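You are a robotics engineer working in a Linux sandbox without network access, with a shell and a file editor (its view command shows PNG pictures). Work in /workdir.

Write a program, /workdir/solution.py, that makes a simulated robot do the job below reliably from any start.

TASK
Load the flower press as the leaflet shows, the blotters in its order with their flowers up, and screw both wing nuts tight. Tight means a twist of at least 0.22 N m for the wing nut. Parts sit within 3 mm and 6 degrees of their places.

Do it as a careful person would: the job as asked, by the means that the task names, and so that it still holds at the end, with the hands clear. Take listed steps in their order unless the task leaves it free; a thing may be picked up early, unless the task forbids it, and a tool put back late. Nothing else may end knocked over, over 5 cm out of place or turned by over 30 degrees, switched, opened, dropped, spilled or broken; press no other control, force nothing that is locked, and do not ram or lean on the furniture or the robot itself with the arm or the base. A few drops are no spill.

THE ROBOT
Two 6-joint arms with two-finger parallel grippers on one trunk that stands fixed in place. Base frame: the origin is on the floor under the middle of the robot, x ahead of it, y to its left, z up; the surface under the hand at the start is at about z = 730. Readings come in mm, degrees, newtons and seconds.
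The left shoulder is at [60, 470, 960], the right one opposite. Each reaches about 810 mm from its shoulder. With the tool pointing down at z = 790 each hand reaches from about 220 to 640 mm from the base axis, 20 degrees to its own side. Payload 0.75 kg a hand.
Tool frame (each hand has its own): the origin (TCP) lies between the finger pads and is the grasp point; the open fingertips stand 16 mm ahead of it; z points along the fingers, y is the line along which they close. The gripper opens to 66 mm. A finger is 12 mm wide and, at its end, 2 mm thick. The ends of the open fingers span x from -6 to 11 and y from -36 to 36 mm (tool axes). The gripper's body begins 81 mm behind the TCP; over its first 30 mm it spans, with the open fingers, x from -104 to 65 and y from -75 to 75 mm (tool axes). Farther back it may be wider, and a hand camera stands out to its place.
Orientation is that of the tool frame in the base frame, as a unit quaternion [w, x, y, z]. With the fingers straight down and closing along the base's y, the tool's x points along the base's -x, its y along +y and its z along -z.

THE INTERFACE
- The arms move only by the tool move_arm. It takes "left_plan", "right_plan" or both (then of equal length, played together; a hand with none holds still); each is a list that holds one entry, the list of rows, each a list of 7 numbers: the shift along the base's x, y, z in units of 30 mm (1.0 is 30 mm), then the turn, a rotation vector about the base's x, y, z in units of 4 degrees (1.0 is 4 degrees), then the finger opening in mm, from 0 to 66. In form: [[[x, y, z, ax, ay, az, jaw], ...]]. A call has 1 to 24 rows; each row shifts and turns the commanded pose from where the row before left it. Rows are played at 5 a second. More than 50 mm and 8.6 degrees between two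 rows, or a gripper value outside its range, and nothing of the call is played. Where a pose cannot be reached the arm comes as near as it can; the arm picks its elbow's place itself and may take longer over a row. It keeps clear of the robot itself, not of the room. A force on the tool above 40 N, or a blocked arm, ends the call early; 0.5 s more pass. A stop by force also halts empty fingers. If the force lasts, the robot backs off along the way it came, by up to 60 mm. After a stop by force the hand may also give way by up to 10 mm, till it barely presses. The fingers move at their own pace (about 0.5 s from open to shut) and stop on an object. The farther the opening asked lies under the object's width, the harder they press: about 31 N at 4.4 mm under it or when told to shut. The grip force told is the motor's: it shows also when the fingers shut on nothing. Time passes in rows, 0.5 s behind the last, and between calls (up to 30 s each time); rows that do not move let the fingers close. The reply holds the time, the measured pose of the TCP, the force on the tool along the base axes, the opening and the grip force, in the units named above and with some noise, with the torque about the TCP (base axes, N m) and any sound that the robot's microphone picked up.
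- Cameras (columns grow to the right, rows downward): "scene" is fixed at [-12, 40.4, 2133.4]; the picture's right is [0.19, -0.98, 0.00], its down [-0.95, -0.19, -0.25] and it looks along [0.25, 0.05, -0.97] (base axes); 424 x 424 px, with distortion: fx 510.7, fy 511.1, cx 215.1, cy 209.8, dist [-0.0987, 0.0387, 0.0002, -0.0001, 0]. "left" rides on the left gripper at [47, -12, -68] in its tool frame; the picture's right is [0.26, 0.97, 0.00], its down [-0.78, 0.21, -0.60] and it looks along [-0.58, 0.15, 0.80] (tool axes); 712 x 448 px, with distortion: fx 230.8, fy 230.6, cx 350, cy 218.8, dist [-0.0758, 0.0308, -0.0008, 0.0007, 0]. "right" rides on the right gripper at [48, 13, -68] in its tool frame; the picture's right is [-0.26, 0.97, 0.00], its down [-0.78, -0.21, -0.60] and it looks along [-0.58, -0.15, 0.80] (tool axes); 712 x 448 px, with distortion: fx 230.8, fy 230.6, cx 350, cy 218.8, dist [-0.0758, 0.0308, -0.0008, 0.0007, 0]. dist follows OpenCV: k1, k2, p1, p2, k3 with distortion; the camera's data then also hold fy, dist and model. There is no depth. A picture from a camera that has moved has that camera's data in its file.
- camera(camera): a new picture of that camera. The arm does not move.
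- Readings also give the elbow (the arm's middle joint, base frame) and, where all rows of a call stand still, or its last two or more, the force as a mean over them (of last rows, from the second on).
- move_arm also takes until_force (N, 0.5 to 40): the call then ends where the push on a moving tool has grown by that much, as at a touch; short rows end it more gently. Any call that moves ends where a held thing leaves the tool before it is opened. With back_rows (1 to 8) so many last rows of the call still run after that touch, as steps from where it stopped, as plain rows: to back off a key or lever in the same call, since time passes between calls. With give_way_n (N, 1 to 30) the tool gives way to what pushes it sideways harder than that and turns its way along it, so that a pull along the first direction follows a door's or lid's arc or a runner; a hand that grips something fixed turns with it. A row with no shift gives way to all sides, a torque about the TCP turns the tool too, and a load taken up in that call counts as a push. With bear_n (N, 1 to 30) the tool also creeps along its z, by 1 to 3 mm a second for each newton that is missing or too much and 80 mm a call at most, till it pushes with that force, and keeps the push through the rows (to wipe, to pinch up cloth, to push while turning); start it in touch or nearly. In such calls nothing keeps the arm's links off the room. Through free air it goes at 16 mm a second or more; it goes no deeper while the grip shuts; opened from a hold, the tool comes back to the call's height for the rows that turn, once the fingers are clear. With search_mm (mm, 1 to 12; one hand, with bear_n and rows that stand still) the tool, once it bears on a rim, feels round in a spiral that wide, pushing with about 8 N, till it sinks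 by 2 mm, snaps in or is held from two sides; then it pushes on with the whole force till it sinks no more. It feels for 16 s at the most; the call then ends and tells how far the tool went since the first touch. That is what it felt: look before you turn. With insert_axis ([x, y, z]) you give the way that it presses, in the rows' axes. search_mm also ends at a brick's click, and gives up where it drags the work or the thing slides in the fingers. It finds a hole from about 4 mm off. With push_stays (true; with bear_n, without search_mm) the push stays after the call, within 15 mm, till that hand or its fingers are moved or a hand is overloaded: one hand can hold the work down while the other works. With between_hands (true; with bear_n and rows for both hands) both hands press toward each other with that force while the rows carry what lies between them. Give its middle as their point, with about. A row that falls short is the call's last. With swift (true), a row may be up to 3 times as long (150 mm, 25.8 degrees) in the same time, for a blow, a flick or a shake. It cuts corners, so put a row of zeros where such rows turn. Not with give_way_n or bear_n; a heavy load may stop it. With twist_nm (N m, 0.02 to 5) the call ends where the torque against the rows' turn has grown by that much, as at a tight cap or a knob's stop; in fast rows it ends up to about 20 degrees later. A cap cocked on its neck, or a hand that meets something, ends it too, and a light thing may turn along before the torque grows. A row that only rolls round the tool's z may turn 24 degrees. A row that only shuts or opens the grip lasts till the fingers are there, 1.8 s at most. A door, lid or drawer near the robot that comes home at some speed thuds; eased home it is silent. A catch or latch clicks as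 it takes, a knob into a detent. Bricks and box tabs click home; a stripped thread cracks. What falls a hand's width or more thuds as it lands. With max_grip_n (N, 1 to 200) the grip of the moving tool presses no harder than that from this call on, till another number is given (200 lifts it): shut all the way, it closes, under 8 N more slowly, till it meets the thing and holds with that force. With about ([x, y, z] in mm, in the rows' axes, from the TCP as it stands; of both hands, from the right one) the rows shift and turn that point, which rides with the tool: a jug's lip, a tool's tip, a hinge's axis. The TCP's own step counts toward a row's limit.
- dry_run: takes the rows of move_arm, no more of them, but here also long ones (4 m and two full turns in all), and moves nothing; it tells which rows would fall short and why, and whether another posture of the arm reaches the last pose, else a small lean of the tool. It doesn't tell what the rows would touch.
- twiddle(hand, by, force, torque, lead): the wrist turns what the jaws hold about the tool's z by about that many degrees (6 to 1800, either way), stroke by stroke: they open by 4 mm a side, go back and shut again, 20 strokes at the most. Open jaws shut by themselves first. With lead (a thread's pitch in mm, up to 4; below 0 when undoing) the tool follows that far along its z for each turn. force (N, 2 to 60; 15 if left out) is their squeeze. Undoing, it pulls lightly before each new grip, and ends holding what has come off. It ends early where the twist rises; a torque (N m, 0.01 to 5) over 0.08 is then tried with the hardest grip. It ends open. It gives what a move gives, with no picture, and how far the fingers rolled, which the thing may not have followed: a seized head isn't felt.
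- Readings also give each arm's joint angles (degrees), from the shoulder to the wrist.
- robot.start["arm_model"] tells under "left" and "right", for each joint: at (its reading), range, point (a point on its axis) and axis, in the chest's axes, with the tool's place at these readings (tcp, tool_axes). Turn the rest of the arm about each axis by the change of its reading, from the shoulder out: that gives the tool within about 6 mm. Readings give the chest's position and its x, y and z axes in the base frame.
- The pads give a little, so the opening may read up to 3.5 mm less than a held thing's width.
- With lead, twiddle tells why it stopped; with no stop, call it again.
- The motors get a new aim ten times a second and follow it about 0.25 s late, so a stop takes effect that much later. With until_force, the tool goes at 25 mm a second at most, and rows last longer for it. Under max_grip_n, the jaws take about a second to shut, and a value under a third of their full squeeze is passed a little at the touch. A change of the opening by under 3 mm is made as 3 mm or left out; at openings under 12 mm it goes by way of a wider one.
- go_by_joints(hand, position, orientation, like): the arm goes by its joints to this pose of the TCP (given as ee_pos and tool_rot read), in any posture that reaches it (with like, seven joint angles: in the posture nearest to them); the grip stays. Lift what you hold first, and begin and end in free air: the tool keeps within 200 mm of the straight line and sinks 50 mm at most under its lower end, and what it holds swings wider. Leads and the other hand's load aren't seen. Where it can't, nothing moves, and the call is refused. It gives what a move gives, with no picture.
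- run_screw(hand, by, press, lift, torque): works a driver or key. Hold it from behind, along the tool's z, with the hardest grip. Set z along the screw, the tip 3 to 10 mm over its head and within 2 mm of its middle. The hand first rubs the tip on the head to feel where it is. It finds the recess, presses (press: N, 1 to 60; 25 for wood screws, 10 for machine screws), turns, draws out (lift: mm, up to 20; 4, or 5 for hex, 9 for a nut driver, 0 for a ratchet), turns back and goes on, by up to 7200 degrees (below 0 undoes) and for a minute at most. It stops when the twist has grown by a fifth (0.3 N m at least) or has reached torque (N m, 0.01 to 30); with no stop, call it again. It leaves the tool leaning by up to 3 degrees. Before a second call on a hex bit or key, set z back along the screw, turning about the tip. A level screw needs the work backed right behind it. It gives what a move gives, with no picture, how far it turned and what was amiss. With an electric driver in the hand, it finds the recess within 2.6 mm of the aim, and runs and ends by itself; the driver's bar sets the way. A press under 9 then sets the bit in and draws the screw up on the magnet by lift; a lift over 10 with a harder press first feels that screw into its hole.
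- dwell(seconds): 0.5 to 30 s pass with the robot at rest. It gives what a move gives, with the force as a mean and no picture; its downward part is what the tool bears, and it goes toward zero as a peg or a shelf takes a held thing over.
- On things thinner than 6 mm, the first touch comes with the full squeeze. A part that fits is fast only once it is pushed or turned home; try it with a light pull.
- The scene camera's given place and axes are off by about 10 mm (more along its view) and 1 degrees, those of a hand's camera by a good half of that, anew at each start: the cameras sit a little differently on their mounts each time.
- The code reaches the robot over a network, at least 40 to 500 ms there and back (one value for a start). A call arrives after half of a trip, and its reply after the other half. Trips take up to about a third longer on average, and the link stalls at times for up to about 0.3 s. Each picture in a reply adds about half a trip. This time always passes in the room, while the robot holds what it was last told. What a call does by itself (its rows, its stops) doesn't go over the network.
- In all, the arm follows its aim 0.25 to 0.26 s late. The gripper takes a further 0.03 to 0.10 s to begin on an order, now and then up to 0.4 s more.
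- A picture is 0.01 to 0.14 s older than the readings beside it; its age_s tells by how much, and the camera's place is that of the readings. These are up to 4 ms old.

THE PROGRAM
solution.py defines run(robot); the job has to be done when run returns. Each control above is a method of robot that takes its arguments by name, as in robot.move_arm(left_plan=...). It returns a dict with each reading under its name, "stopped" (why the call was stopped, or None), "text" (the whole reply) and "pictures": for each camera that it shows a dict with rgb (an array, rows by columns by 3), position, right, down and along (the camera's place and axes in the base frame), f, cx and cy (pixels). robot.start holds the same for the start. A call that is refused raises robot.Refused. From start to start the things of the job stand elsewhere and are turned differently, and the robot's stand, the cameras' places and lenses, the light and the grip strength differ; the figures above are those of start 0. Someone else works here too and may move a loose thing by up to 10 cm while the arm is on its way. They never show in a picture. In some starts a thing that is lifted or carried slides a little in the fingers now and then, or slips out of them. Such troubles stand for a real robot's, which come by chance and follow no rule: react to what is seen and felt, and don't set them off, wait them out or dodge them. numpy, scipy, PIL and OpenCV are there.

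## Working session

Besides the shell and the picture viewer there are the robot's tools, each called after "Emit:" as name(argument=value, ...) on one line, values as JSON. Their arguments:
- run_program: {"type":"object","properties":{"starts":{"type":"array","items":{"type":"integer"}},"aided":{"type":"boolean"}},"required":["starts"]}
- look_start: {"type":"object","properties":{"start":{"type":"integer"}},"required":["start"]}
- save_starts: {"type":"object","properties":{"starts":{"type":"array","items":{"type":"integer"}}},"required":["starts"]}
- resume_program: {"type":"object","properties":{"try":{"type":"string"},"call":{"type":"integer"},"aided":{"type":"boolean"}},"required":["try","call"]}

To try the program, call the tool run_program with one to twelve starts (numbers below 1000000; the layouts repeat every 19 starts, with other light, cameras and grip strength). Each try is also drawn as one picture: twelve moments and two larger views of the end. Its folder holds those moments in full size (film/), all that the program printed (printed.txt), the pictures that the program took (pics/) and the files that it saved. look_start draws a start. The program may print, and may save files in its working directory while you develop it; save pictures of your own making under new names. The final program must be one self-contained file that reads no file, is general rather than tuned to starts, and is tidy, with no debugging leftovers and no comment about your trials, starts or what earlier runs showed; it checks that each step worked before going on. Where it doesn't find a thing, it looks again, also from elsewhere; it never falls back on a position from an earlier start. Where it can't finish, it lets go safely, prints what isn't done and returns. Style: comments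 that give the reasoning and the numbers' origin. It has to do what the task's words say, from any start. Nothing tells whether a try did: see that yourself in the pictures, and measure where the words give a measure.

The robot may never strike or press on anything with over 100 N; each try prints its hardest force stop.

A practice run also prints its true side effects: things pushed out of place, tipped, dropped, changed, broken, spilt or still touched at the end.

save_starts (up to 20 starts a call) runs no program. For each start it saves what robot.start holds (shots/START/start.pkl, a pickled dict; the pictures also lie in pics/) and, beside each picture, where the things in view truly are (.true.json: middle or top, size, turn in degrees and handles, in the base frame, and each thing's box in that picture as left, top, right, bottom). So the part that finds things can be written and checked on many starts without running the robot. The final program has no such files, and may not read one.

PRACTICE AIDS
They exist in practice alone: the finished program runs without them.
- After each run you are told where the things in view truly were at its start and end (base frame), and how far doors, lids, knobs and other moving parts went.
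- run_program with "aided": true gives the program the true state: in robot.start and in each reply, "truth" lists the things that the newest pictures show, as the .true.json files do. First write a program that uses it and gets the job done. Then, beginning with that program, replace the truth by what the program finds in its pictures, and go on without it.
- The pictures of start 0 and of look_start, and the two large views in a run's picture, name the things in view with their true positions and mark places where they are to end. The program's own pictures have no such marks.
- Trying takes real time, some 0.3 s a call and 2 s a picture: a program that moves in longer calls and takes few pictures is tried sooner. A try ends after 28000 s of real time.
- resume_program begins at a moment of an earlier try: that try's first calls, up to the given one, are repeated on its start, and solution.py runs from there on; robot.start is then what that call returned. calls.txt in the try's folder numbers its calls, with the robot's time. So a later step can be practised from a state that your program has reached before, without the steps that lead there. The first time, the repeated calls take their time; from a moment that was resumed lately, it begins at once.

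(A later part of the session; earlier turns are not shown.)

```bash
cd /workdir; cat src/00_doc.py src/10_geom.py src/40_arm.py
```

```text
from itertools import product

import cv2
import numpy as np

HANDS = ("left", "right")
EX, EY, EZ = np.eye(3)
DOWN = np.diag([-1.0, 1.0, -1.0])  # fingers straight down, closing along the base's y


# ---------------------------------------------------------------- geometry (mm and degrees)

def rot(vec):
    """Rotation matrix of a rotation vector."""
    return cv2.Rodrigues(np.radians(np.asarray(vec, float)))[0]


def rotvec(R):
    """Rotation vector of a matrix; OpenCV rounds tiny turns to zero, so those go by the sine."""
    sine = np.array([R[2, 1] - R[1, 2], R[0, 2] - R[2, 0], R[1, 0] - R[0, 1]]) / 2
    if np.trace(R[:3, :3]) > 2.9999:
        return np.degrees(sine)
    return np.degrees(cv2.Rodrigues(np.ascontiguousarray(R[:3, :3]))[0].ravel())


def pose(R=np.eye(3), p=(0, 0, 0)):
    T = np.eye(4)
    T[:3, :3], T[:3, 3] = R, p
    return T


def inv(T):
    return pose(T[:3, :3].T, -T[:3, :3].T @ T[:3, 3])


def apply(T, points):
    return np.asarray(points, float) @ T[:3, :3].T + T[:3, 3]


def moved(T, step):
    """T shifted by step[:3] and turned about its own origin by step[3:], in the outer axes."""
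    return pose(rot(step[3:]) @ T[:3, :3], T[:3, 3] + step[:3])


def shifted(T, shift):
    return pose(T[:3, :3], T[:3, 3] + shift)


def gap(T, origin):
    """The step that takes origin to T: moved(origin, gap(T, origin)) is T."""
    return np.r_[T[:3, 3] - origin[:3, 3], rotvec(T[:3, :3] @ origin[:3, :3].T)]


def unit(v):
    return v / (np.linalg.norm(v, axis=-1, keepdims=True) + 1e-12)


def norm(v):
    return float(np.linalg.norm(v))


def wrap(angle, period=360.0):
    return (angle + period / 2) % period - period / 2


def heading(v):
    return float(np.degrees(np.arctan2(v[1], v[0])))


def angle_between(a, b):
    return float(np.degrees(np.arccos(np.clip(unit(a) @ unit(b), -1, 1))))


def nearest_rotation(M):
    u, _, vt = np.linalg.svd(np.asarray(M, float))
    return u @ vt


def from_quaternion(q):
    w, v = q[0], np.array(q[1:], float)
    return rot(unit(v) * 2 * np.degrees(np.arctan2(norm(v), w)))


def to_quaternion(R):
    half = np.radians(rotvec(R)) / 2
    return [float(np.cos(norm(half))), *map(float, unit(half) * np.sin(norm(half)))]


def spread(shift, turn):
    """Covariance of a pose from the deviations of its shift and its turn."""
    return np.diag(np.r_[np.broadcast_to(shift, 3), np.broadcast_to(turn, 3)].astype(float) ** 2)


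def lever(arm):
    """How a step of a pose shows as a step of a point that rides on it, arm away."""
    x, y, z = np.radians(arm)
    A = np.eye(6)
    A[:3, 3:] = [[0, z, -y], [-z, 0, x], [y, -x, 0]]
    return A


def both_axes(R):
    return np.kron(np.eye(2), R[:3, :3])


# ---------------------------------------------------------------- moving an arm

OPEN = 66.0
MAX_STRETCH = 588.0  # of 606 mm from shoulder to wrist; a straighter elbow is too soft and too jumpy
SPARE = np.array([6, 1.5, 6, 6, 6, 6])  # degrees kept from the joints' ends; the shoulder's limits a far, low reach
GIVE = 0.25  # degrees by which the shoulder and the elbow yield to a newton metre


class Trouble(Exception):
    """A step didn't go as planned."""


class Arm:
    """One arm, moved in the mat's frame; its aim leads each joint by what friction will hold back."""

    def __init__(self, robot, hand, base):
        start = robot.start
        self.robot, self.hand = robot, hand
        self.side = 1 if hand == "left" else -1
        self.chain = Chain(start, hand)
        self.nominal_mount = inv(self.chain.tool) @ View(start["pictures"][hand]).T
        self.mount_samples = []
        self.calibration = Calibration(self.chain, base, self.nominal_mount, MOUNT_DOUBT)
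        self.calibrated = False
        self.base = base  # the calibration's, corrected to agree with the newest picture
        self.command = pose(DOWN, start[f"{hand}_ee_pos"])
        self.jaw, self.squeeze = OPEN, None
        self.held = None
        self.adrift = True  # whether the robot's commanded pose may differ from self.command
        self.read(start)

    # ---- where it is

    def read(self, reply):
        """Joint angles come in tenths of a degree; the tool's position tells them more finely."""
        q = np.array(reply[f"{self.hand}_joint angles"], float)[self.chain.used]
        T, jacobian = self.chain.forward(q)
        J = jacobian[:3]
        self.q = q + J.T @ np.linalg.solve(J @ J.T + 4 * np.eye(3), reply[f"{self.hand}_ee_pos"] - T[:3, 3])
        self.opening = float(reply[f"{self.hand}_opening"])
        self.reply = reply

    def tool_at(self, q):
        return self.base @ self.chain.forward(q + self.calibration.offsets)[0]

    @property
    def tool(self):
        return self.tool_at(self.q)

    @property
    def jacobian(self):
        return both_axes(self.base) @ self.chain.forward(self.q + self.calibration.offsets)[1]

    @property
    def shoulder(self):
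        return apply(self.base, self.chain.shoulder)

    def joints_for(self, T):
        return self.chain.inverse(inv(self.base) @ T) - self.calibration.offsets

    def wound(self, T=None):
        """How far the last joint is wound back from its middle, now or in a pose; screwing in unwinds it."""
        return self.chain.spin * (self.q if T is None else self.joints_for(T))[5]

    def stretch(self, T):
        return self.chain.stretch(inv(self.base) @ T)

    def reaches(self, T, stretch=MAX_STRETCH):
        """Whether a pose lies well within the arm's range, with the wrist bent clear of its singularity."""
        q = self.joints_for(T)
        low, high = self.chain.limits.T
        return bool(self.stretch(T) < stretch and q[4] > 15 and (q > low + SPARE).all() and (q < high - SPARE).all())

    # ---- moving

    def send(self, rows, **options):
        """Play rows. Returns why they ended early, or None."""
        for k in range(0, len(rows), 24):
            plan = [[float(value) for value in row] for row in rows[k:k + 24]]
            reply = self.robot.move_arm(**{f"{self.hand}_plan": [plan]}, **options)
            self.read(reply)
            self.jaw = plan[-1][6]
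            why = reply["stopped"] or ("out of reach" if "out of reach" in reply["text"] else None)
            if why:  # the robot then starts afresh from where the arm is
                self.command, self.adrift = self.chain.forward(self.q)[0], True
                return why
        return None

    def restate(self):
        """Tell the robot the commanded pose outright: rows are relative, and a stop shifts their origin."""
        like = np.zeros(7)
        like[self.chain.used] = self.q
        self.read(self.robot.go_by_joints(hand=self.hand, position=self.command[:3, 3].tolist(),
                                          orientation=to_quaternion(self.command[:3, :3]), like=like.tolist()))
        self.adrift = False

    def rows_to(self, aim, jaw):
        """Rows that take the command to these joint angles; one may go 50 mm and 8.6 degrees."""
        target = self.chain.forward(aim)[0]
        step, self.command = gap(target, self.command), target
        pieces = int(max(norm(step[:3]) / 48, norm(step[3:]) / 8.4)) + 1
        return [[*(step[:3] / 30 / pieces), *(step[3:] / 4 / pieces), self.jaw if jaw is None else jaw]] * pieces

    def lag(self, q, travel):
        """By how many degrees each joint trails its aim after this much travel one way.

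        That is its sag under the arm's weight, and its play, which friction gives it; both were fitted to
        commands against readings, and grow with the levers. An idle joint is aimed amid its play, where it sticks.
        """
        T, jacobian = self.chain.forward(q)
        reach = norm((apply(T, self.chain.wrist_in_tool) - self.chain.shoulder)[:2])
        sag = np.array([0, -0.00237 * reach, -0.0015 * abs(np.degrees(jacobian[2, 2])), 0, 0, 0])
        play = np.array([0.13, 0.00175 * reach, 0.42, 0.19, 0.19, 0.19])
        return sag + play * np.clip(travel / 0.08, -1, 1)

    def follow(self, path, jaw=None):
        """Take the joints along a path, a row for each point."""
        rows, travel, last = [], np.zeros(6), self.q
        for q in path:
            travel, last = np.where(travel * (q - last) >= 0, travel, 0) + q - last, q
            rows += self.rows_to(q + self.lag(q, travel), jaw)
        why = self.send(rows)
        if why:
            raise Trouble(f"the {self.hand} arm was stopped: {why}")

    def eased(self, q, end, speed):
        """The shares of the way from q to end that rows reach, easing in and out, at up to speed mm a row."""
        stages = [self.tool_at(q + share * (end - q)) for share in np.linspace(0, 1, 5)]
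        steps = [gap(a, b) for a, b in zip(stages, stages[1:])]
        count = int(1.5 * sum(max(norm(step[:3]) / speed, norm(step[3:]) / 8) for step in steps)) + 2
        s = np.arange(1, count + 1) / count
        return s * s * (3 - 2 * s)

    def line(self, q, goal, speed=40):
        """A path that takes the TCP straight to a pose. Turning as the joints would keeps the wrist in its range."""
        here, end = self.tool_at(q)[:3, 3], self.joints_for(goal)
        return [self.joints_for(pose(self.tool_at(q + k * (end - q))[:3, :3], here + k * (goal[:3, 3] - here)))
                for k in self.eased(q, end, speed)]

    def swing(self, q, end, bow):
        """A path that turns the joints evenly, and so never leaves the reach; midway it bows up and in by bow mm."""
        middle = self.tool_at((q + end) / 2)
        inward = unit((self.shoulder - middle[:3, 3]) * [1, 1, 0])
        aside = self.joints_for(shifted(middle, bow * (EZ + 0.6 * inward))) - (q + end) / 2
        return [q + k * (end - q) + 4 * k * (1 - k) * aside for k in self.eased(q, end, 45)]

    def move(self, *goals, speed=40, jaw=None):
        """Move straight to each pose in turn."""
        path = [self.q]
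        for goal in goals:
            path += self.line(path[-1], goal, speed)
        self.follow(path[1:], jaw)

    def settle(self, goal, tolerance, at=None, tries=8, dipping=False):
        """Correct from the readings till the tool is within a tolerance (mm and degrees, six values).

        The tolerance holds at the point at, which rides with the tool. Every move lands about
        a millimetre off at random, so a fine tolerance takes a few tries. With dipping, an error
        along the arc of dip() counts as one of height alone.
        """
        scale = lever(np.zeros(3) if at is None else at - goal[:3, 3])
        if dipping:
            arc = scale @ self.jacobian[:, 1]
            scale = scale - np.outer(arc * [1, 1, 0, 1, 1, 1] / arc[2], scale[2])
        scale = scale / np.array(tolerance)[:, None]
        for _ in range(tries):
            error = scale @ gap(goal, self.tool)
            if norm(error) < 1:
                return
            jacobian = scale @ self.jacobian
            turn = np.linalg.solve(jacobian.T @ jacobian + np.eye(6), jacobian.T @ error)
            self.follow([self.q + k * turn for k in ((0.5, 0.85, 1) if norm(turn) > 0.8 else (1,))])

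    def lowered(self, q, depth):
        """These joint angles with the shoulder turned so that the tool is so much lower."""
        return q - np.eye(6)[1] * depth / self.chain.forward(q + self.calibration.offsets)[1][2, 1]

    def above(self, T, height):
        """The pose from which dip(height) leads to T."""
        return self.tool_at(self.lowered(self.joints_for(T), -height))

    def dip(self, depth):
        """Lower the tool by the shoulder alone: friction holds the other joints, so the aim stays true."""
        count = int(abs(depth) / 2) + 2
        self.follow([self.lowered(self.q, depth * (k + 1) / count) for k in range(count)])

    def bear(self, push):
        """Press straight down with about so many newtons. With none, each joint's aim lies amid its play."""
        down = -self.jacobian[2] * [0, 1, 1, 0, 0, 0]
        aim = self.q + self.lag(self.q, down * (push > 0)) + GIVE * push * np.degrees(down) / 1000
        self.send(self.rows_to((aim + self.chain.inverse(self.command)) / 2, None) + self.rows_to(aim, None))

    def roll(self, angle, pace, **options):
        """Turn about the tool's own axis, at up to pace degrees a row. Returns why it ended early, or None."""
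        count = int(abs(angle) / pace) + 1
        axis, self.command = self.command[:3, 2], self.command @ pose(rot(EZ * angle))
        return self.send([[0, 0, 0, *(axis * angle / count / 4), self.jaw]] * count, **options)

    def grip(self, jaw, squeeze=None):
        """Open or shut the fingers, pressing with no more than squeeze newtons."""
        options = {} if squeeze in (None, self.squeeze) else {"max_grip_n": squeeze}
        self.squeeze = squeeze or self.squeeze
        self.send([[0, 0, 0, 0, 0, 0, jaw]], **options)

    # ---- looking

    def snapshot(self):
        return self.robot.camera(camera=self.hand)["pictures"][self.hand]

    def still_snapshot(self):
        """A picture at rest. It also tells the mount that the robot reckons with: that links a
        picture's pose to joint angles, which the camera's reply doesn't give."""
        self.send([[0, 0, 0, 0, 0, 0, self.jaw]] * 3)
        picture = self.snapshot()
        self.mount_samples.append(inv(self.chain.forward(self.q)[0]) @ View(picture).T)
        mean = np.mean(self.mount_samples, 0)
        self.nominal_mount = pose(nearest_rotation(mean[:3, :3]), mean[:3, 3])
        return picture

    def locate(self, picture, doubt=UNMODELLED):
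        """A picture as a view, locked on the mat if its grid shows; also its joint angles, and what it tells."""
        view, calibration = View(picture), self.calibration
        q = self.chain.inverse(view.T @ inv(self.nominal_mount))
        view.T, jacobian = calibration.camera(q)
        view.cov = jacobian @ calibration.cov @ jacobian.T + doubt
        tool = view.T @ inv(calibration.mount)
        for side in (-1, 1):
            view.add_screen(apply(tool, finger_outline(side, self.opening, 80)))
        if self.held:
            self.held.T = tool @ self.held.in_hand
            view.add_screen(self.held.corners(), self.held)
        return view, q, lock_on_mat(view)

    def look(self, picture=None):
        """A new view; it also corrects the arm's idea of itself."""
        view, q, information = self.locate(picture or self.snapshot())
        view.locked = information is not None
        if view.locked:
            self.calibration.add([(q, view.T, information)])
        self.base = view.T @ inv(self.chain.forward(q + self.calibration.offsets)[0] @ self.calibration.mount)
        if picture is None:
            self.q = q
        if self.held:
            self.held.T = self.tool @ self.held.in_hand
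        return view

    def calibrate(self, pictures):
        """Start the calibration from pictures of the mat taken with open, empty fingers.

        The guess for the base may be 70 mm off, and a lock reaches some 40; so guesses round it are tried too.
        """
        base, mount = self.base, measure_mount(pictures, self.opening, self.nominal_mount)
        for shift in [np.zeros(3), *(45 * ring(8))]:
            self.calibration = Calibration(self.chain, shifted(base, shift), *mount)
            if sum(self.look(picture).locked for picture in pictures) >= len(pictures) / 2:
                break
        else:
            self.base, self.calibration = base, Calibration(self.chain, base, *mount)
            raise Trouble(f"the {self.hand} camera doesn't find the mat")
        # The first locks had little to go by: do each again, loosely tied to what all of them gave.
        again = [found for found in (self.locate(picture, spread(1.5, 0.5)) for picture in pictures)
                 if found[2] is not None]
        self.calibration.sightings = []
        self.calibration.add([(q, view.T, information) for view, q, information in again])
        self.base, self.calibrated = self.calibration.base, True
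        return [view for view, _, _ in again]

    def viewpoint(self, target, distance, yaw=0.0):
        """A pose with the target in the clear upper part of the picture, as upright as the reach allows."""
        away = unit((target - self.shoulder) * [1, 1, 0])
        sight = rot(EY * -12) @ EZ  # in the tool's frame; the fingertips hide what lies beyond 30 degrees
        for lean in range(0, 61, 3):
            R = rot(np.cross(away, EZ) * lean) @ rot(EZ * yaw) @ DOWN
            T = pose(R, target - R @ (self.calibration.mount[:3, 3] + distance * sight))
            if self.reaches(T, MAX_STRETCH - 15):
                return T
        return None

cat: src/00_doc.py: No such file or directory
```

```bash
cd /workdir; cat src/45_room.py src/50_parts.py src/52_overview.py src/55_leaflet.py
```

```text
# ---------------------------------------------------------------- room for the hand

# The gripper behind its fingers, in the tool's frame, as the other hand's camera shows it.
HAND_BODY = [box((-24, 24), (-77, 77), (-102, -75)),  # the fingers' rail
             box((20, 66), (-28, 28), (-97, -70)),  # the camera
             box((-118, -20), (-25, 25), (-142, -95)),  # the block opposite it
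             box((-42, 42), (-42, 42), (-225, -100))]  # the wrist
HAND_FACES = unit(np.array([EX, EY, EZ, [-1, 0, 0.37], [1, 0, 0.28], [0, 1, 0.45], [0, -1, 0.45]]))
PLATFORM = box((-300, 178), (-700, 700), (600, 835))  # what dry_run keeps the hand out of, in the base frame
SAFE_Z = 105.0  # hand and load pass over the bolts, the nuts on them and the robot's platform at this height
PAD_X = sum(TIP_X) / 2  # the middle of a fingertip


def hand_solids(opening):
    """Two fingers, then the rest of the gripper, as corners of convex solids."""
    sections = (((-2, 8), 2, 16), ((-21, 22), 25, -35), ((-31, 29), 31, -56), ((-24, 24), 31, -78))
    return [np.vstack([box(x, side * (opening / 2 + np.array([0, thick])), [z]) for x, thick, z in sections])
            for side in (-1, 1)] + HAND_BODY


def clearance(T, opening, obstacles):
    """A lower bound for the gap between the gripper and some boxes, or the low things all over the mat."""
    solids = [apply(T, solid) for solid in hand_solids(opening)]
    faces = HAND_FACES @ T[:3, :3].T
    axes = unit(np.vstack([faces, np.eye(3), np.cross(faces[:, None], np.eye(3)).reshape(-1, 3)]))
    others = np.array(obstacles) @ axes.T
    gaps = [np.maximum(own.min(0) - others.max(1), others.min(1) - own.max(0)).max(1).min()
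            for own in (solid @ axes.T for solid in solids)]
    return min(*gaps, *(solid[:, 2].min() - LOW_THINGS for solid in solids[2:]))


def before_leaflet(T, opening):
    """Whether the gripper stays in front of the leaflet, which may lean back from just behind the mat."""
    points = apply(T, np.vstack(hand_solids(opening)))
    return (points[:, 0] < MAT_HALF[0] + 13 + 0.5 * points[:, 2]).all()


def lowest(T, load=None):
    """The height of the lowest point of the gripper and of a part that it holds."""
    return apply(T, np.vstack(hand_solids(OPEN) + ([apply(load.in_hand, load.extent())] if load else [])))[:, 2].min()


def aloft(T, load=None):
    """The pose above T from which the hand can travel."""
    return shifted(T, max(0, SAFE_Z - lowest(T, load)) * EZ)


def off_platform(arm, T, opening):
    """Whether the robot lets the hand go to a pose: it judges its platform by the readings, not the true pose."""
    return clearance(arm.chain.forward(arm.joints_for(T))[0], opening, [PLATFORM]) > 3


def has_room(arm, T, opening, obstacles):
    """Whether an arm can come down to a pose."""
    return (clearance(T, opening, obstacles) > 3 and before_leaflet(T, opening)
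            and arm.reaches(T) and arm.reaches(aloft(T), MAX_STRETCH + 10) and off_platform(arm, T, opening))


def grasp(point, camera_side, depth, lean=0, tilt=0):
    """The tool's pose with a point between its pads, depth mm behind the fingertips.

    The hand has its camera on the given side, leans towards that side by lean and across it by tilt.
    """
    x = unit(camera_side * [1, 1, 0])
    R = np.c_[x, np.cross(-EZ, x), -EZ] @ rot(EX * tilt) @ rot(EY * -lean)
    return pose(R, point - R @ [PAD_X, 0, TIP_Z - depth])


def tips_over(T, opening, floor):
    """T raised, if need be, till the fingertips are just clear of a floor."""
    tips = box(TIP_X, (-opening / 2, opening / 2), [TIP_Z + 1])
    return shifted(T, max(0, floor + 0.3 - apply(T, tips)[:, 2].min()) * EZ)


# ---------------------------------------------------------------- the parts
# Their sizes were measured in the hand cameras' pictures.

SHEET_HALF = np.array([26.0, 90.0])
THICKNESS = {"card": 4.0, "white blotter": 3.4, "pink blotter": 3.4, "blue blotter": 3.4, "top board": 12.0}
ENDS = (1, -1)  # of the press: left and right
BOLT_Y = 76.0  # bolts and holes lie this far from the middle; 6 mm bolts in 8 mm holes
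BOLT_TOP = 70.0
BASE_HALF = np.array([39.8, 104.7])
BASE_TOP = 17.5
BASE_SIDES = (4.0, 15.4)  # it stands on feet, and its top edges are rounded
NUT_MIDDLE = np.array([0, 0, 9.0])


def own_axes(T, cov):
    """A covariance given along a body's own axes, in the mat's."""
    return both_axes(T) @ cov @ both_axes(T).T


def covers(T, half, points):
    """Which points lie over a rectangle with this pose."""
    return (abs(apply(inv(T), points)[..., :2]) < half).all(-1)


def at_rim(place):
    return abs((abs(place[:2]) - MAT_HALF).max()) < 22


class Press(Body):
    """The base with its bolts and what is stacked on it. Origin on the mat under its middle, y along it."""

    def __init__(self, T):
        super().__init__(T)
        self.top = BASE_TOP

    def edges(self, eye):
        return box_outline("solid", BASE_HALF, *BASE_SIDES, eye, 4)

    def see(self, views, reaches=(10, 5, 2)):
        refit(views, self, reaches, spread([3, 3, 0.05], [0.03, 0.03, 2]))

    def stack(self):
        return apply(self.T, box_corners(SHEET_HALF, 0, self.top))

    def bolt(self, end, height=BOLT_TOP):
        return apply(self.T, [0, end * BOLT_Y, height])

    def bolts(self, nuts=()):
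        """As obstacles, with wing nuts at some of the ends."""
        boxes = {True: box_corners((18, 18), 0, BOLT_TOP + 15), False: box_corners((5, 5), 0, BOLT_TOP)}
        return [apply(self.T, boxes[end in nuts] + end * BOLT_Y * EY) for end in ENDS]

    def solids(self, nuts=()):
        return [apply(self.T, box_corners(BASE_HALF, 0, BASE_TOP)), self.stack(), *self.bolts(nuts)]


class Part(Body):
    """Something to put on the bolts. It is made of convex solids, and its holes are given by their lower ends."""

    kind = solids = holes = None
    in_hand = None  # its pose in the frame of the tool that holds it
    origin = grip = None  # its pose before it was taken, and how it was taken
    threaded = False  # whether it has gone over the bolts
    sure_depth = 2.8  # below the bolts' ends; by then it is sure to be on them

    def extent(self):
        points = np.vstack(self.solids)
        return box(*np.transpose([points.min(0), points.max(0)]))

    def corners(self):
        return apply(self.T, self.extent())

    def height_over_bolts(self):
        return apply(self.T, self.holes)[:, 2].max() - BOLT_TOP


class Sheet(Part):
    """A card, a blotter or the top board. Origin in the middle of its underside, y along it."""

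    holes = np.array([[0, -BOLT_Y, 0], [0, BOLT_Y, 0]])
    sure_depth = 4.0

    def __init__(self, kind, T):
        super().__init__(T)
        self.kind, self.thick = kind, THICKNESS[kind]
        self.solids = [box_corners(SHEET_HALF, 0, self.thick)]

    def edges(self, eye):
        on_green = self.in_hand is None and self.place[2] < BASE_TOP
        return box_outline("solid" if on_green else "any", SHEET_HALF, 0, self.thick, eye, 4)

    def see(self, views):
        refit(views, self, (10, 5, 3, 2), own_axes(self.T, spread([4, 4, 3], [0.5, 0.7, 3])))


class Washer(Part):
    """Origin in the middle of its underside; y along the bar that it lies on."""

    kind = "washer"
    RADIUS, THICK = 11.0, 3.0
    solids = [cylinder(RADIUS, 0, THICK)]
    holes = np.zeros((1, 3))

    def edges(self, eye):
        """Its top face alone, amid the chamfers: the sides mirror what is round them."""
        kind, points, tangents, outward = circle("steel", 2.6 * EZ, 3.5, 12)
        return [circle("steel", 2.5 * EZ, 10.75, 40), (kind, points, tangents, -outward)]

    def see(self, views):
        refit(views, self, (10, 6, 3, 2), spread([4, 4, 0.3], 0.5))


class Nut(Part):
    """Origin in the middle of the hub's foot, z along the thread towards the wings, y from wing to wing."""

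    kind = "wing nut"
    WING = [(5.6, 1.3), (10.7, 3.0), (17.6, 12.2), (17.1, 17.8), (15.6, 19.4), (13.0, 19.8), (10.9, 18.9), (5.7, 8.7)]
    holes = np.zeros((1, 3))

    def __init__(self, T):
        super().__init__(T)
        wings = [[[face, side * y, z] for y, z in self.WING for face in (-1.8, 1.8)] for side in (-1, 1)]
        self.solids = [cylinder(7, 0, 8.7), *np.array(wings)]
        self.seated = self.tight = False  # on its washer
        self.free_twists = [0.05]  # N m, as read while it turned freely; the first is what friction usually shows

    @property
    def stands(self):
        return self.T[2, 2] > 0.97

    def edges(self, eye):
        return silhouette("brass", self.solids, eye, 1.5)

    def see(self, views):
        """Fit it as resting on the mat or the table: a picture tells distance poorly, but the floor does."""
        turn = [1, 1, 8] if self.stands else [8, 6 if at_rim(self.place) else 1, 8]
        for reaches in ((6, 4), (3,), (2,)):
            corners, sight = apply(self.T, np.vstack(self.solids)), self.place - views[-1].eye
            self.T = shifted(self.T, -(corners[:, 2] - floor_at(corners, -2)).min() * sight / sight[2])
            refit(views, self, reaches, spread([4, 4, 0.2], 0) + own_axes(self.T, spread(0, turn)))


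def nut_attitude(yaw, pitch, roll):
    """A nut with its wings towards yaw and raised by pitch: 0 on its side, 90 standing."""
    return rot(EZ * yaw) @ rot(EY * -pitch) @ rot(EX * roll) @ np.array([[0.0, 0, 1], [0, -1, 0], [1, 0, 0]])


def brass_patch(view, place):
    """The pixels of the patch of brass nearest a place, or None."""
    scale = view.focal[0] / norm(place - view.eye)  # pixels a millimetre
    mask = cv2.morphologyEx(np.uint8(is_brass(view.smooth) | is_glint(view.smooth)), cv2.MORPH_OPEN, np.ones((3, 3)))
    _, labels, stats, centres = cv2.connectedComponentsWithStats(cv2.dilate(mask, np.ones((5, 5))))
    areas = stats[:, cv2.CC_STAT_AREA] / scale ** 2
    distances = np.linalg.norm(centres - view.project(place), axis=1) / scale
    distances[(areas < 100) | (areas > 1200)] = np.inf
    return np.argwhere((labels == distances.argmin()) & (mask > 0))[:, ::-1] if distances.min() < 25 else None


def recognise_nut(views, place):
    """The nut near a place, however it lies, from close views; None if there is none.

    On a flat top it stands, or lies rolled by up to 16 degrees, when a wing is down; against the mat's
    edge it may lean any way. Attitudes are ranked by how their outline covers the brass, and the best fitted.
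    """
    patches = [(view, pixels) for view in views for pixels in [brass_patch(view, place)] if pixels is not None]
    if not patches:
        return None
    middle = np.mean([view.ground(pixels.mean(0), place[2]) for view, pixels in patches], 0)

    def overlap(nut):
        total = 0
        for view, pixels in patches:
            drawn = np.zeros((200, 200), np.uint8)
            for solid in nut.solids:
                outline = view.project(apply(nut.T, solid)) - pixels.mean(0) + 100
                cv2.fillConvexPoly(drawn, cv2.convexHull(np.int32(outline.round())), 1)
            moments = cv2.moments(drawn)
            centre = np.array([moments["m10"], moments["m01"]]) / max(moments["m00"], 1)
            columns, rows = np.clip(np.round(pixels - pixels.mean(0) + centre), 0, 199).astype(int).T
            shared = drawn[rows, columns].sum()
            total += shared / (len(pixels) + moments["m00"] - shared)
        return total

    pitches = (-20, 0, 20, 40) if at_rim(middle) else (0,)
    leans = [(pitch, roll) for pitch in pitches for roll in (-16, 0, 16)] + [(90, 0)]
    nuts = [Nut(pose(R, middle - R @ NUT_MIDDLE)) for pitch, roll in leans
            for R in (nut_attitude(yaw, pitch, roll) for yaw in range(0, 180 if pitch == 90 else 360, 15))]
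    nuts = sorted(nuts, key=overlap, reverse=True)[:4 + len(pitches)]
    for nut in nuts:
        nut.see(views)
    nut = max(nuts, key=lambda nut: nut.seen)
    return nut if nut.share > 0.5 else None


def sheet_kind(colour_at):
    """Which sheet shows at a place, if any; colour_at gives the colours at points of the sheet's frame."""
    along = np.arange(-44, 45, 2.0)[:, None] * EY
    margins = np.array([colour_at(along + x * EX) for x in (-22, 22)])  # bare of flowers and print
    middle = np.array([colour_at(along + x * EX) for x in range(-14, 15, 2)])
    red, green, blue = colour = np.median(margins, (0, 1))
    # Flowers and print are darker than both margins in some channel; a shadow falls on a margin too.
    printed = (middle < 0.8 * margins.min(0)).any((0, 2)).mean()
    sheet_kind.dbg=(printed,colour) #DEV
    if greenness(colour) > 0.12:
        return None
    if blue < 0.7 * red and blue < 0.83 * green:  # wood and card are alike, but the top board bears a sprig
        return "top board" if printed > 0.4 else "card"
    if printed < 0.3:  # a blotter with its flowers down
        return None
    if blue - red > 0.17 * green:
        return "blue blotter"
    return "pink blotter" if red + blue > 2.04 * green else "white blotter"  # warm light doesn't make white pink


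# ---------------------------------------------------------------- finding the parts

class Overview:
    """The mat and its surroundings from above at a millimetre a pixel, each spot from the view that shows it best."""

    HALF = MAT_HALF + [70, 60]

    def __init__(self, views):
        self.views = views
        self.points = level_grid(self.HALF, 1, LOW_THINGS)
        coarse = self.points[::4, ::4]
        quality = [np.full(coarse.shape[:2], 1e-9)]
        for view in views:
            sight = view.eye - coarse
            free = cv2.erode(np.uint8(view.shows(coarse)), np.ones((3, 3)))
            quality.append(free * sight[..., 2] / np.linalg.norm(sight, axis=-1) ** 3)
        source = np.argmax(quality, 0).repeat(4, 0).repeat(4, 1)[:len(self.points), :self.points.shape[1]]
        self.rgb = np.zeros(self.points.shape, np.float32)
        for number, view in enumerate(views, 1):
            self.rgb[source == number] = view.sample(view.project(self.points[source == number]))
        on_mat = (abs(self.points[..., :2]) < MAT_HALF - 7).all(-1)
        self.things = (greenness(self.rgb) < 0.12) & (self.rgb.max(-1) > 45) & on_mat
        # Taken: not seen to be bare mat. Flecks of paint don't count.
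        self.taken = cv2.morphologyEx(np.uint8((greenness(self.rgb) < 0.12) & on_mat), cv2.MORPH_OPEN, np.ones((6, 6)))
        self.elbow_room = cv2.distanceTransform(np.uint8(on_mat & (self.taken == 0)), cv2.DIST_L2, 5)

    def at(self, image, points):
        index = np.clip(np.round(points[..., :2] + self.HALF), 0, 2 * self.HALF).astype(int)
        return image[index[..., 0], index[..., 1]]

    def patches(self, mask, thinnest):
        """The patches of a mask without their thin parts, each as its points."""
        filled = np.uint8(mask)
        for contour in cv2.findContours(filled, cv2.RETR_LIST, cv2.CHAIN_APPROX_SIMPLE)[0]:
            if cv2.contourArea(contour) < 300:  # bolt holes and print
                cv2.fillPoly(filled, [contour], 1)
        kernel = cv2.getStructuringElement(cv2.MORPH_ELLIPSE, (thinnest, thinnest))
        count, labels = cv2.connectedComponents(cv2.morphologyEx(filled, cv2.MORPH_OPEN, kernel))
        return [self.points[labels == label] for label in range(1, count)]

    def press(self, known):
        """The best fit at its known place or at a patch as large as the base; a stack makes its patch larger."""
        guesses = [Press(moved(T, np.r_[shift, 0, 0, 0])) for T, size in map(rectangle, self.patches(self.things, 61))
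                   if (size > 2 * BASE_HALF - 15).all() for shift in (np.zeros(3), *(12 * ring(6)))]
        guesses += [Press(known.T)] if known else []
        for press in guesses:
            press.see(self.views, (10, 8, 4, 2))
        return max((press for press in guesses if press.share > 0.4), key=lambda press: press.seen, default=None)

    def sheets(self, clear):
        found = []
        for T, size in map(rectangle, self.patches(self.things & clear, 37)):
            kind = sheet_kind(lambda points: self.at(self.rgb, apply(T, points)))
            if kind and (abs(size - 2 * SHEET_HALF - 5) < [12, 16]).all():  # a thick one's sides add to it
                sheet = Sheet(kind, shifted(T, LOW_THINGS * EZ))
                views = [view for view in self.views if view.shows(sheet.place)]
                refit(views, sheet, (8, 6, 4, 2), own_axes(T, spread([4, 4, 6], [3, 3, 3])))
                found.append(sheet)
        return found

    def washers(self, clear):
        found = []
        steel = (greenness(self.rgb) < 0.12) & (blueness(self.rgb) > 0.75)
        for T, size in map(rectangle, self.patches(steel & clear, 13)):
            if (abs(size - 2 * Washer.RADIUS) < 7).all():
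                # Its bar sticks out at both sides.
                rim = self.at(self.things, T[:3, 3] + 14 * ring(36)[:, None] + ring(36)[:, None] * [[0], [1], [2]])
                yaw = heading(rim.sum(1) @ ring(36)[np.arange(36) * 2 % 36]) / 2 - 90 if rim.any() else 0
                options = [Washer(pose(rot(EZ * yaw), [*T[:2, 3], z])) for z in (BAR_TOP, floor_at(T[:3, 3]))]
                for washer in options:
                    washer.see(self.views)
                found.append(max(options, key=lambda washer: washer.seen))
        return [washer for washer in found if washer.share > 0.4]

    def brass(self, clear):
        """Places that may hold a nut, the likeliest first."""
        weight = np.clip(0.55 - blueness(self.rgb), 0, 0.2) * (self.rgb[..., 0] > self.rgb[..., 1])
        weight = (weight + 0.08 * is_glint(self.rgb)) * (self.rgb.max(-1) > 25) * clear
        # A nut stands out from what is round it; grain and sunlight on the table reach farther.
        weight = cv2.GaussianBlur(weight, (0, 0), 6) - 1.5 * cv2.GaussianBlur(weight, (0, 0), 18)
        peaks = (weight == cv2.dilate(weight, np.ones((37, 37)))) & (weight > 0.008)
        places = self.points[peaks][np.argsort(-weight[peaks])][:5]
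        note('   brass',-np.sort(-weight[peaks])[:5]*100) #DEV
        return [np.r_[place[:2], floor_at(place) + 7] for place in places]


def rectangle(points):
    """The rectangle round some points: its pose on the mat, y along the long side, and (width, length)."""
    middle, size, angle = cv2.minAreaRect(np.float32(points[:, :2]))
    return pose(rot(EZ * wrap(angle + 90 * (size[0] > size[1]), 180)), [*middle, 0]), np.sort(size)


# ---------------------------------------------------------------- the leaflet
# It leans back behind the mat. Its first two rows hold five panels each, and every panel draws the next
# part floating over the stack: base, card, blotter, card, blotter, card, blotter, card, top board, washers.

LEAFLET_MIDDLE = np.array([320.0, -20.0, 170.0])  # roughly; the search below reaches 250 mm to either side
LEAFLET_LEAN = 27.0
PANEL = np.array([81.0, 86.0])  # mm; places in a panel count rightward and downward from its corner
BLOTTER_PANELS = (3, 5, 7)
LEAFLET_STEP = 2.0  # mm a pixel


def panel_mask(numbers, middle, size):
    """An ellipse, slanted as the drawings are, in each of these panels."""
    mask = np.zeros(tuple((PANEL * [5, 2] / LEAFLET_STEP).astype(int)[::-1]), np.uint8)
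    for number in numbers:
        corner = PANEL * [(number - 1) % 5, (number - 1) // 5]
        cv2.ellipse(mask, (tuple((corner + middle) / LEAFLET_STEP), tuple(np.divide(size, LEAFLET_STEP)), 14), 1, -1)
    return mask > 0


def read_leaflet(view):
    """The blotters' colours in the leaflet's order, or None if this view doesn't tell them clearly."""
    paper = cv2.blur(cv2.dilate(view.smooth, np.ones((31, 31))), (31, 31))
    tint = view.smooth / (paper + 1)  # 1 on bare paper, in any light
    drawings = panel_mask(range(1, 11), (42, 53), (62, 24))
    blank = ~panel_mask(range(1, 11), (42, 53), (84, 50)) & ~panel_mask(range(1, 11), (70, 9), (40, 30))
    pattern = np.float32(drawings / drawings.sum() - blank / blank.sum())
    right, down = np.meshgrid(np.arange(-450, 450, LEAFLET_STEP), np.arange(-130, 130, LEAFLET_STEP))
    best = (-1.0,)
    for depth in range(-75, 76, 25):
        for yaw in range(-20, 21, 5):
            T = pose(rot(EZ * yaw) @ rot(EY * LEAFLET_LEAN), LEAFLET_MIDDLE + depth * EX)
            points = apply(T, np.stack([0 * right, -right, -down], -1))
            pixels = view.project(points)
            colours = view.sample(pixels, tint)
            colours[~view.inside(pixels) | is_dark(view.sample(pixels, paper))] = np.nan
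            ink = np.clip(np.nan_to_num(1 - colours.min(-1)), 0, 0.5)
            _, score, _, (column, row) = cv2.minMaxLoc(cv2.matchTemplate(ink, pattern, cv2.TM_CCORR))
            if score > best[0]:
                best = score, colours[row:row + pattern.shape[0], column:column + pattern.shape[1]]
    red, green, blue = np.transpose([best[1][panel_mask([number], (45, 43), (46, 11))].mean(0)
                                     for number in BLOTTER_PANELS])
    pinkness, blueish = red - 2 * green + blue, blue - red
    view.dbg=(best[0],pinkness,blueish,best[1]) #DEV
    pink_at, blue_at = pinkness.argmax(), blueish.argmax()
    pink_lead, blue_lead = (np.diff(np.sort(values))[-1] for values in (pinkness, blueish))
    if best[0] > 0.2 and pink_at != blue_at and pink_lead > 0.1 and blue_lead > 0.06:
        return [{pink_at: "pink", blue_at: "blue"}.get(k, "white") + " blotter" for k in range(3)]
    return None


def reading_pose(arm, eye):
    """The tool's pose with its camera level at eye and facing the leaflet, upside down: the fingers are above."""
    along = unit((LEAFLET_MIDDLE - eye) * [1, 1, 0])
    return pose(np.c_[np.cross(EZ, along), EZ, along], eye) @ inv(arm.calibration.mount)
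```

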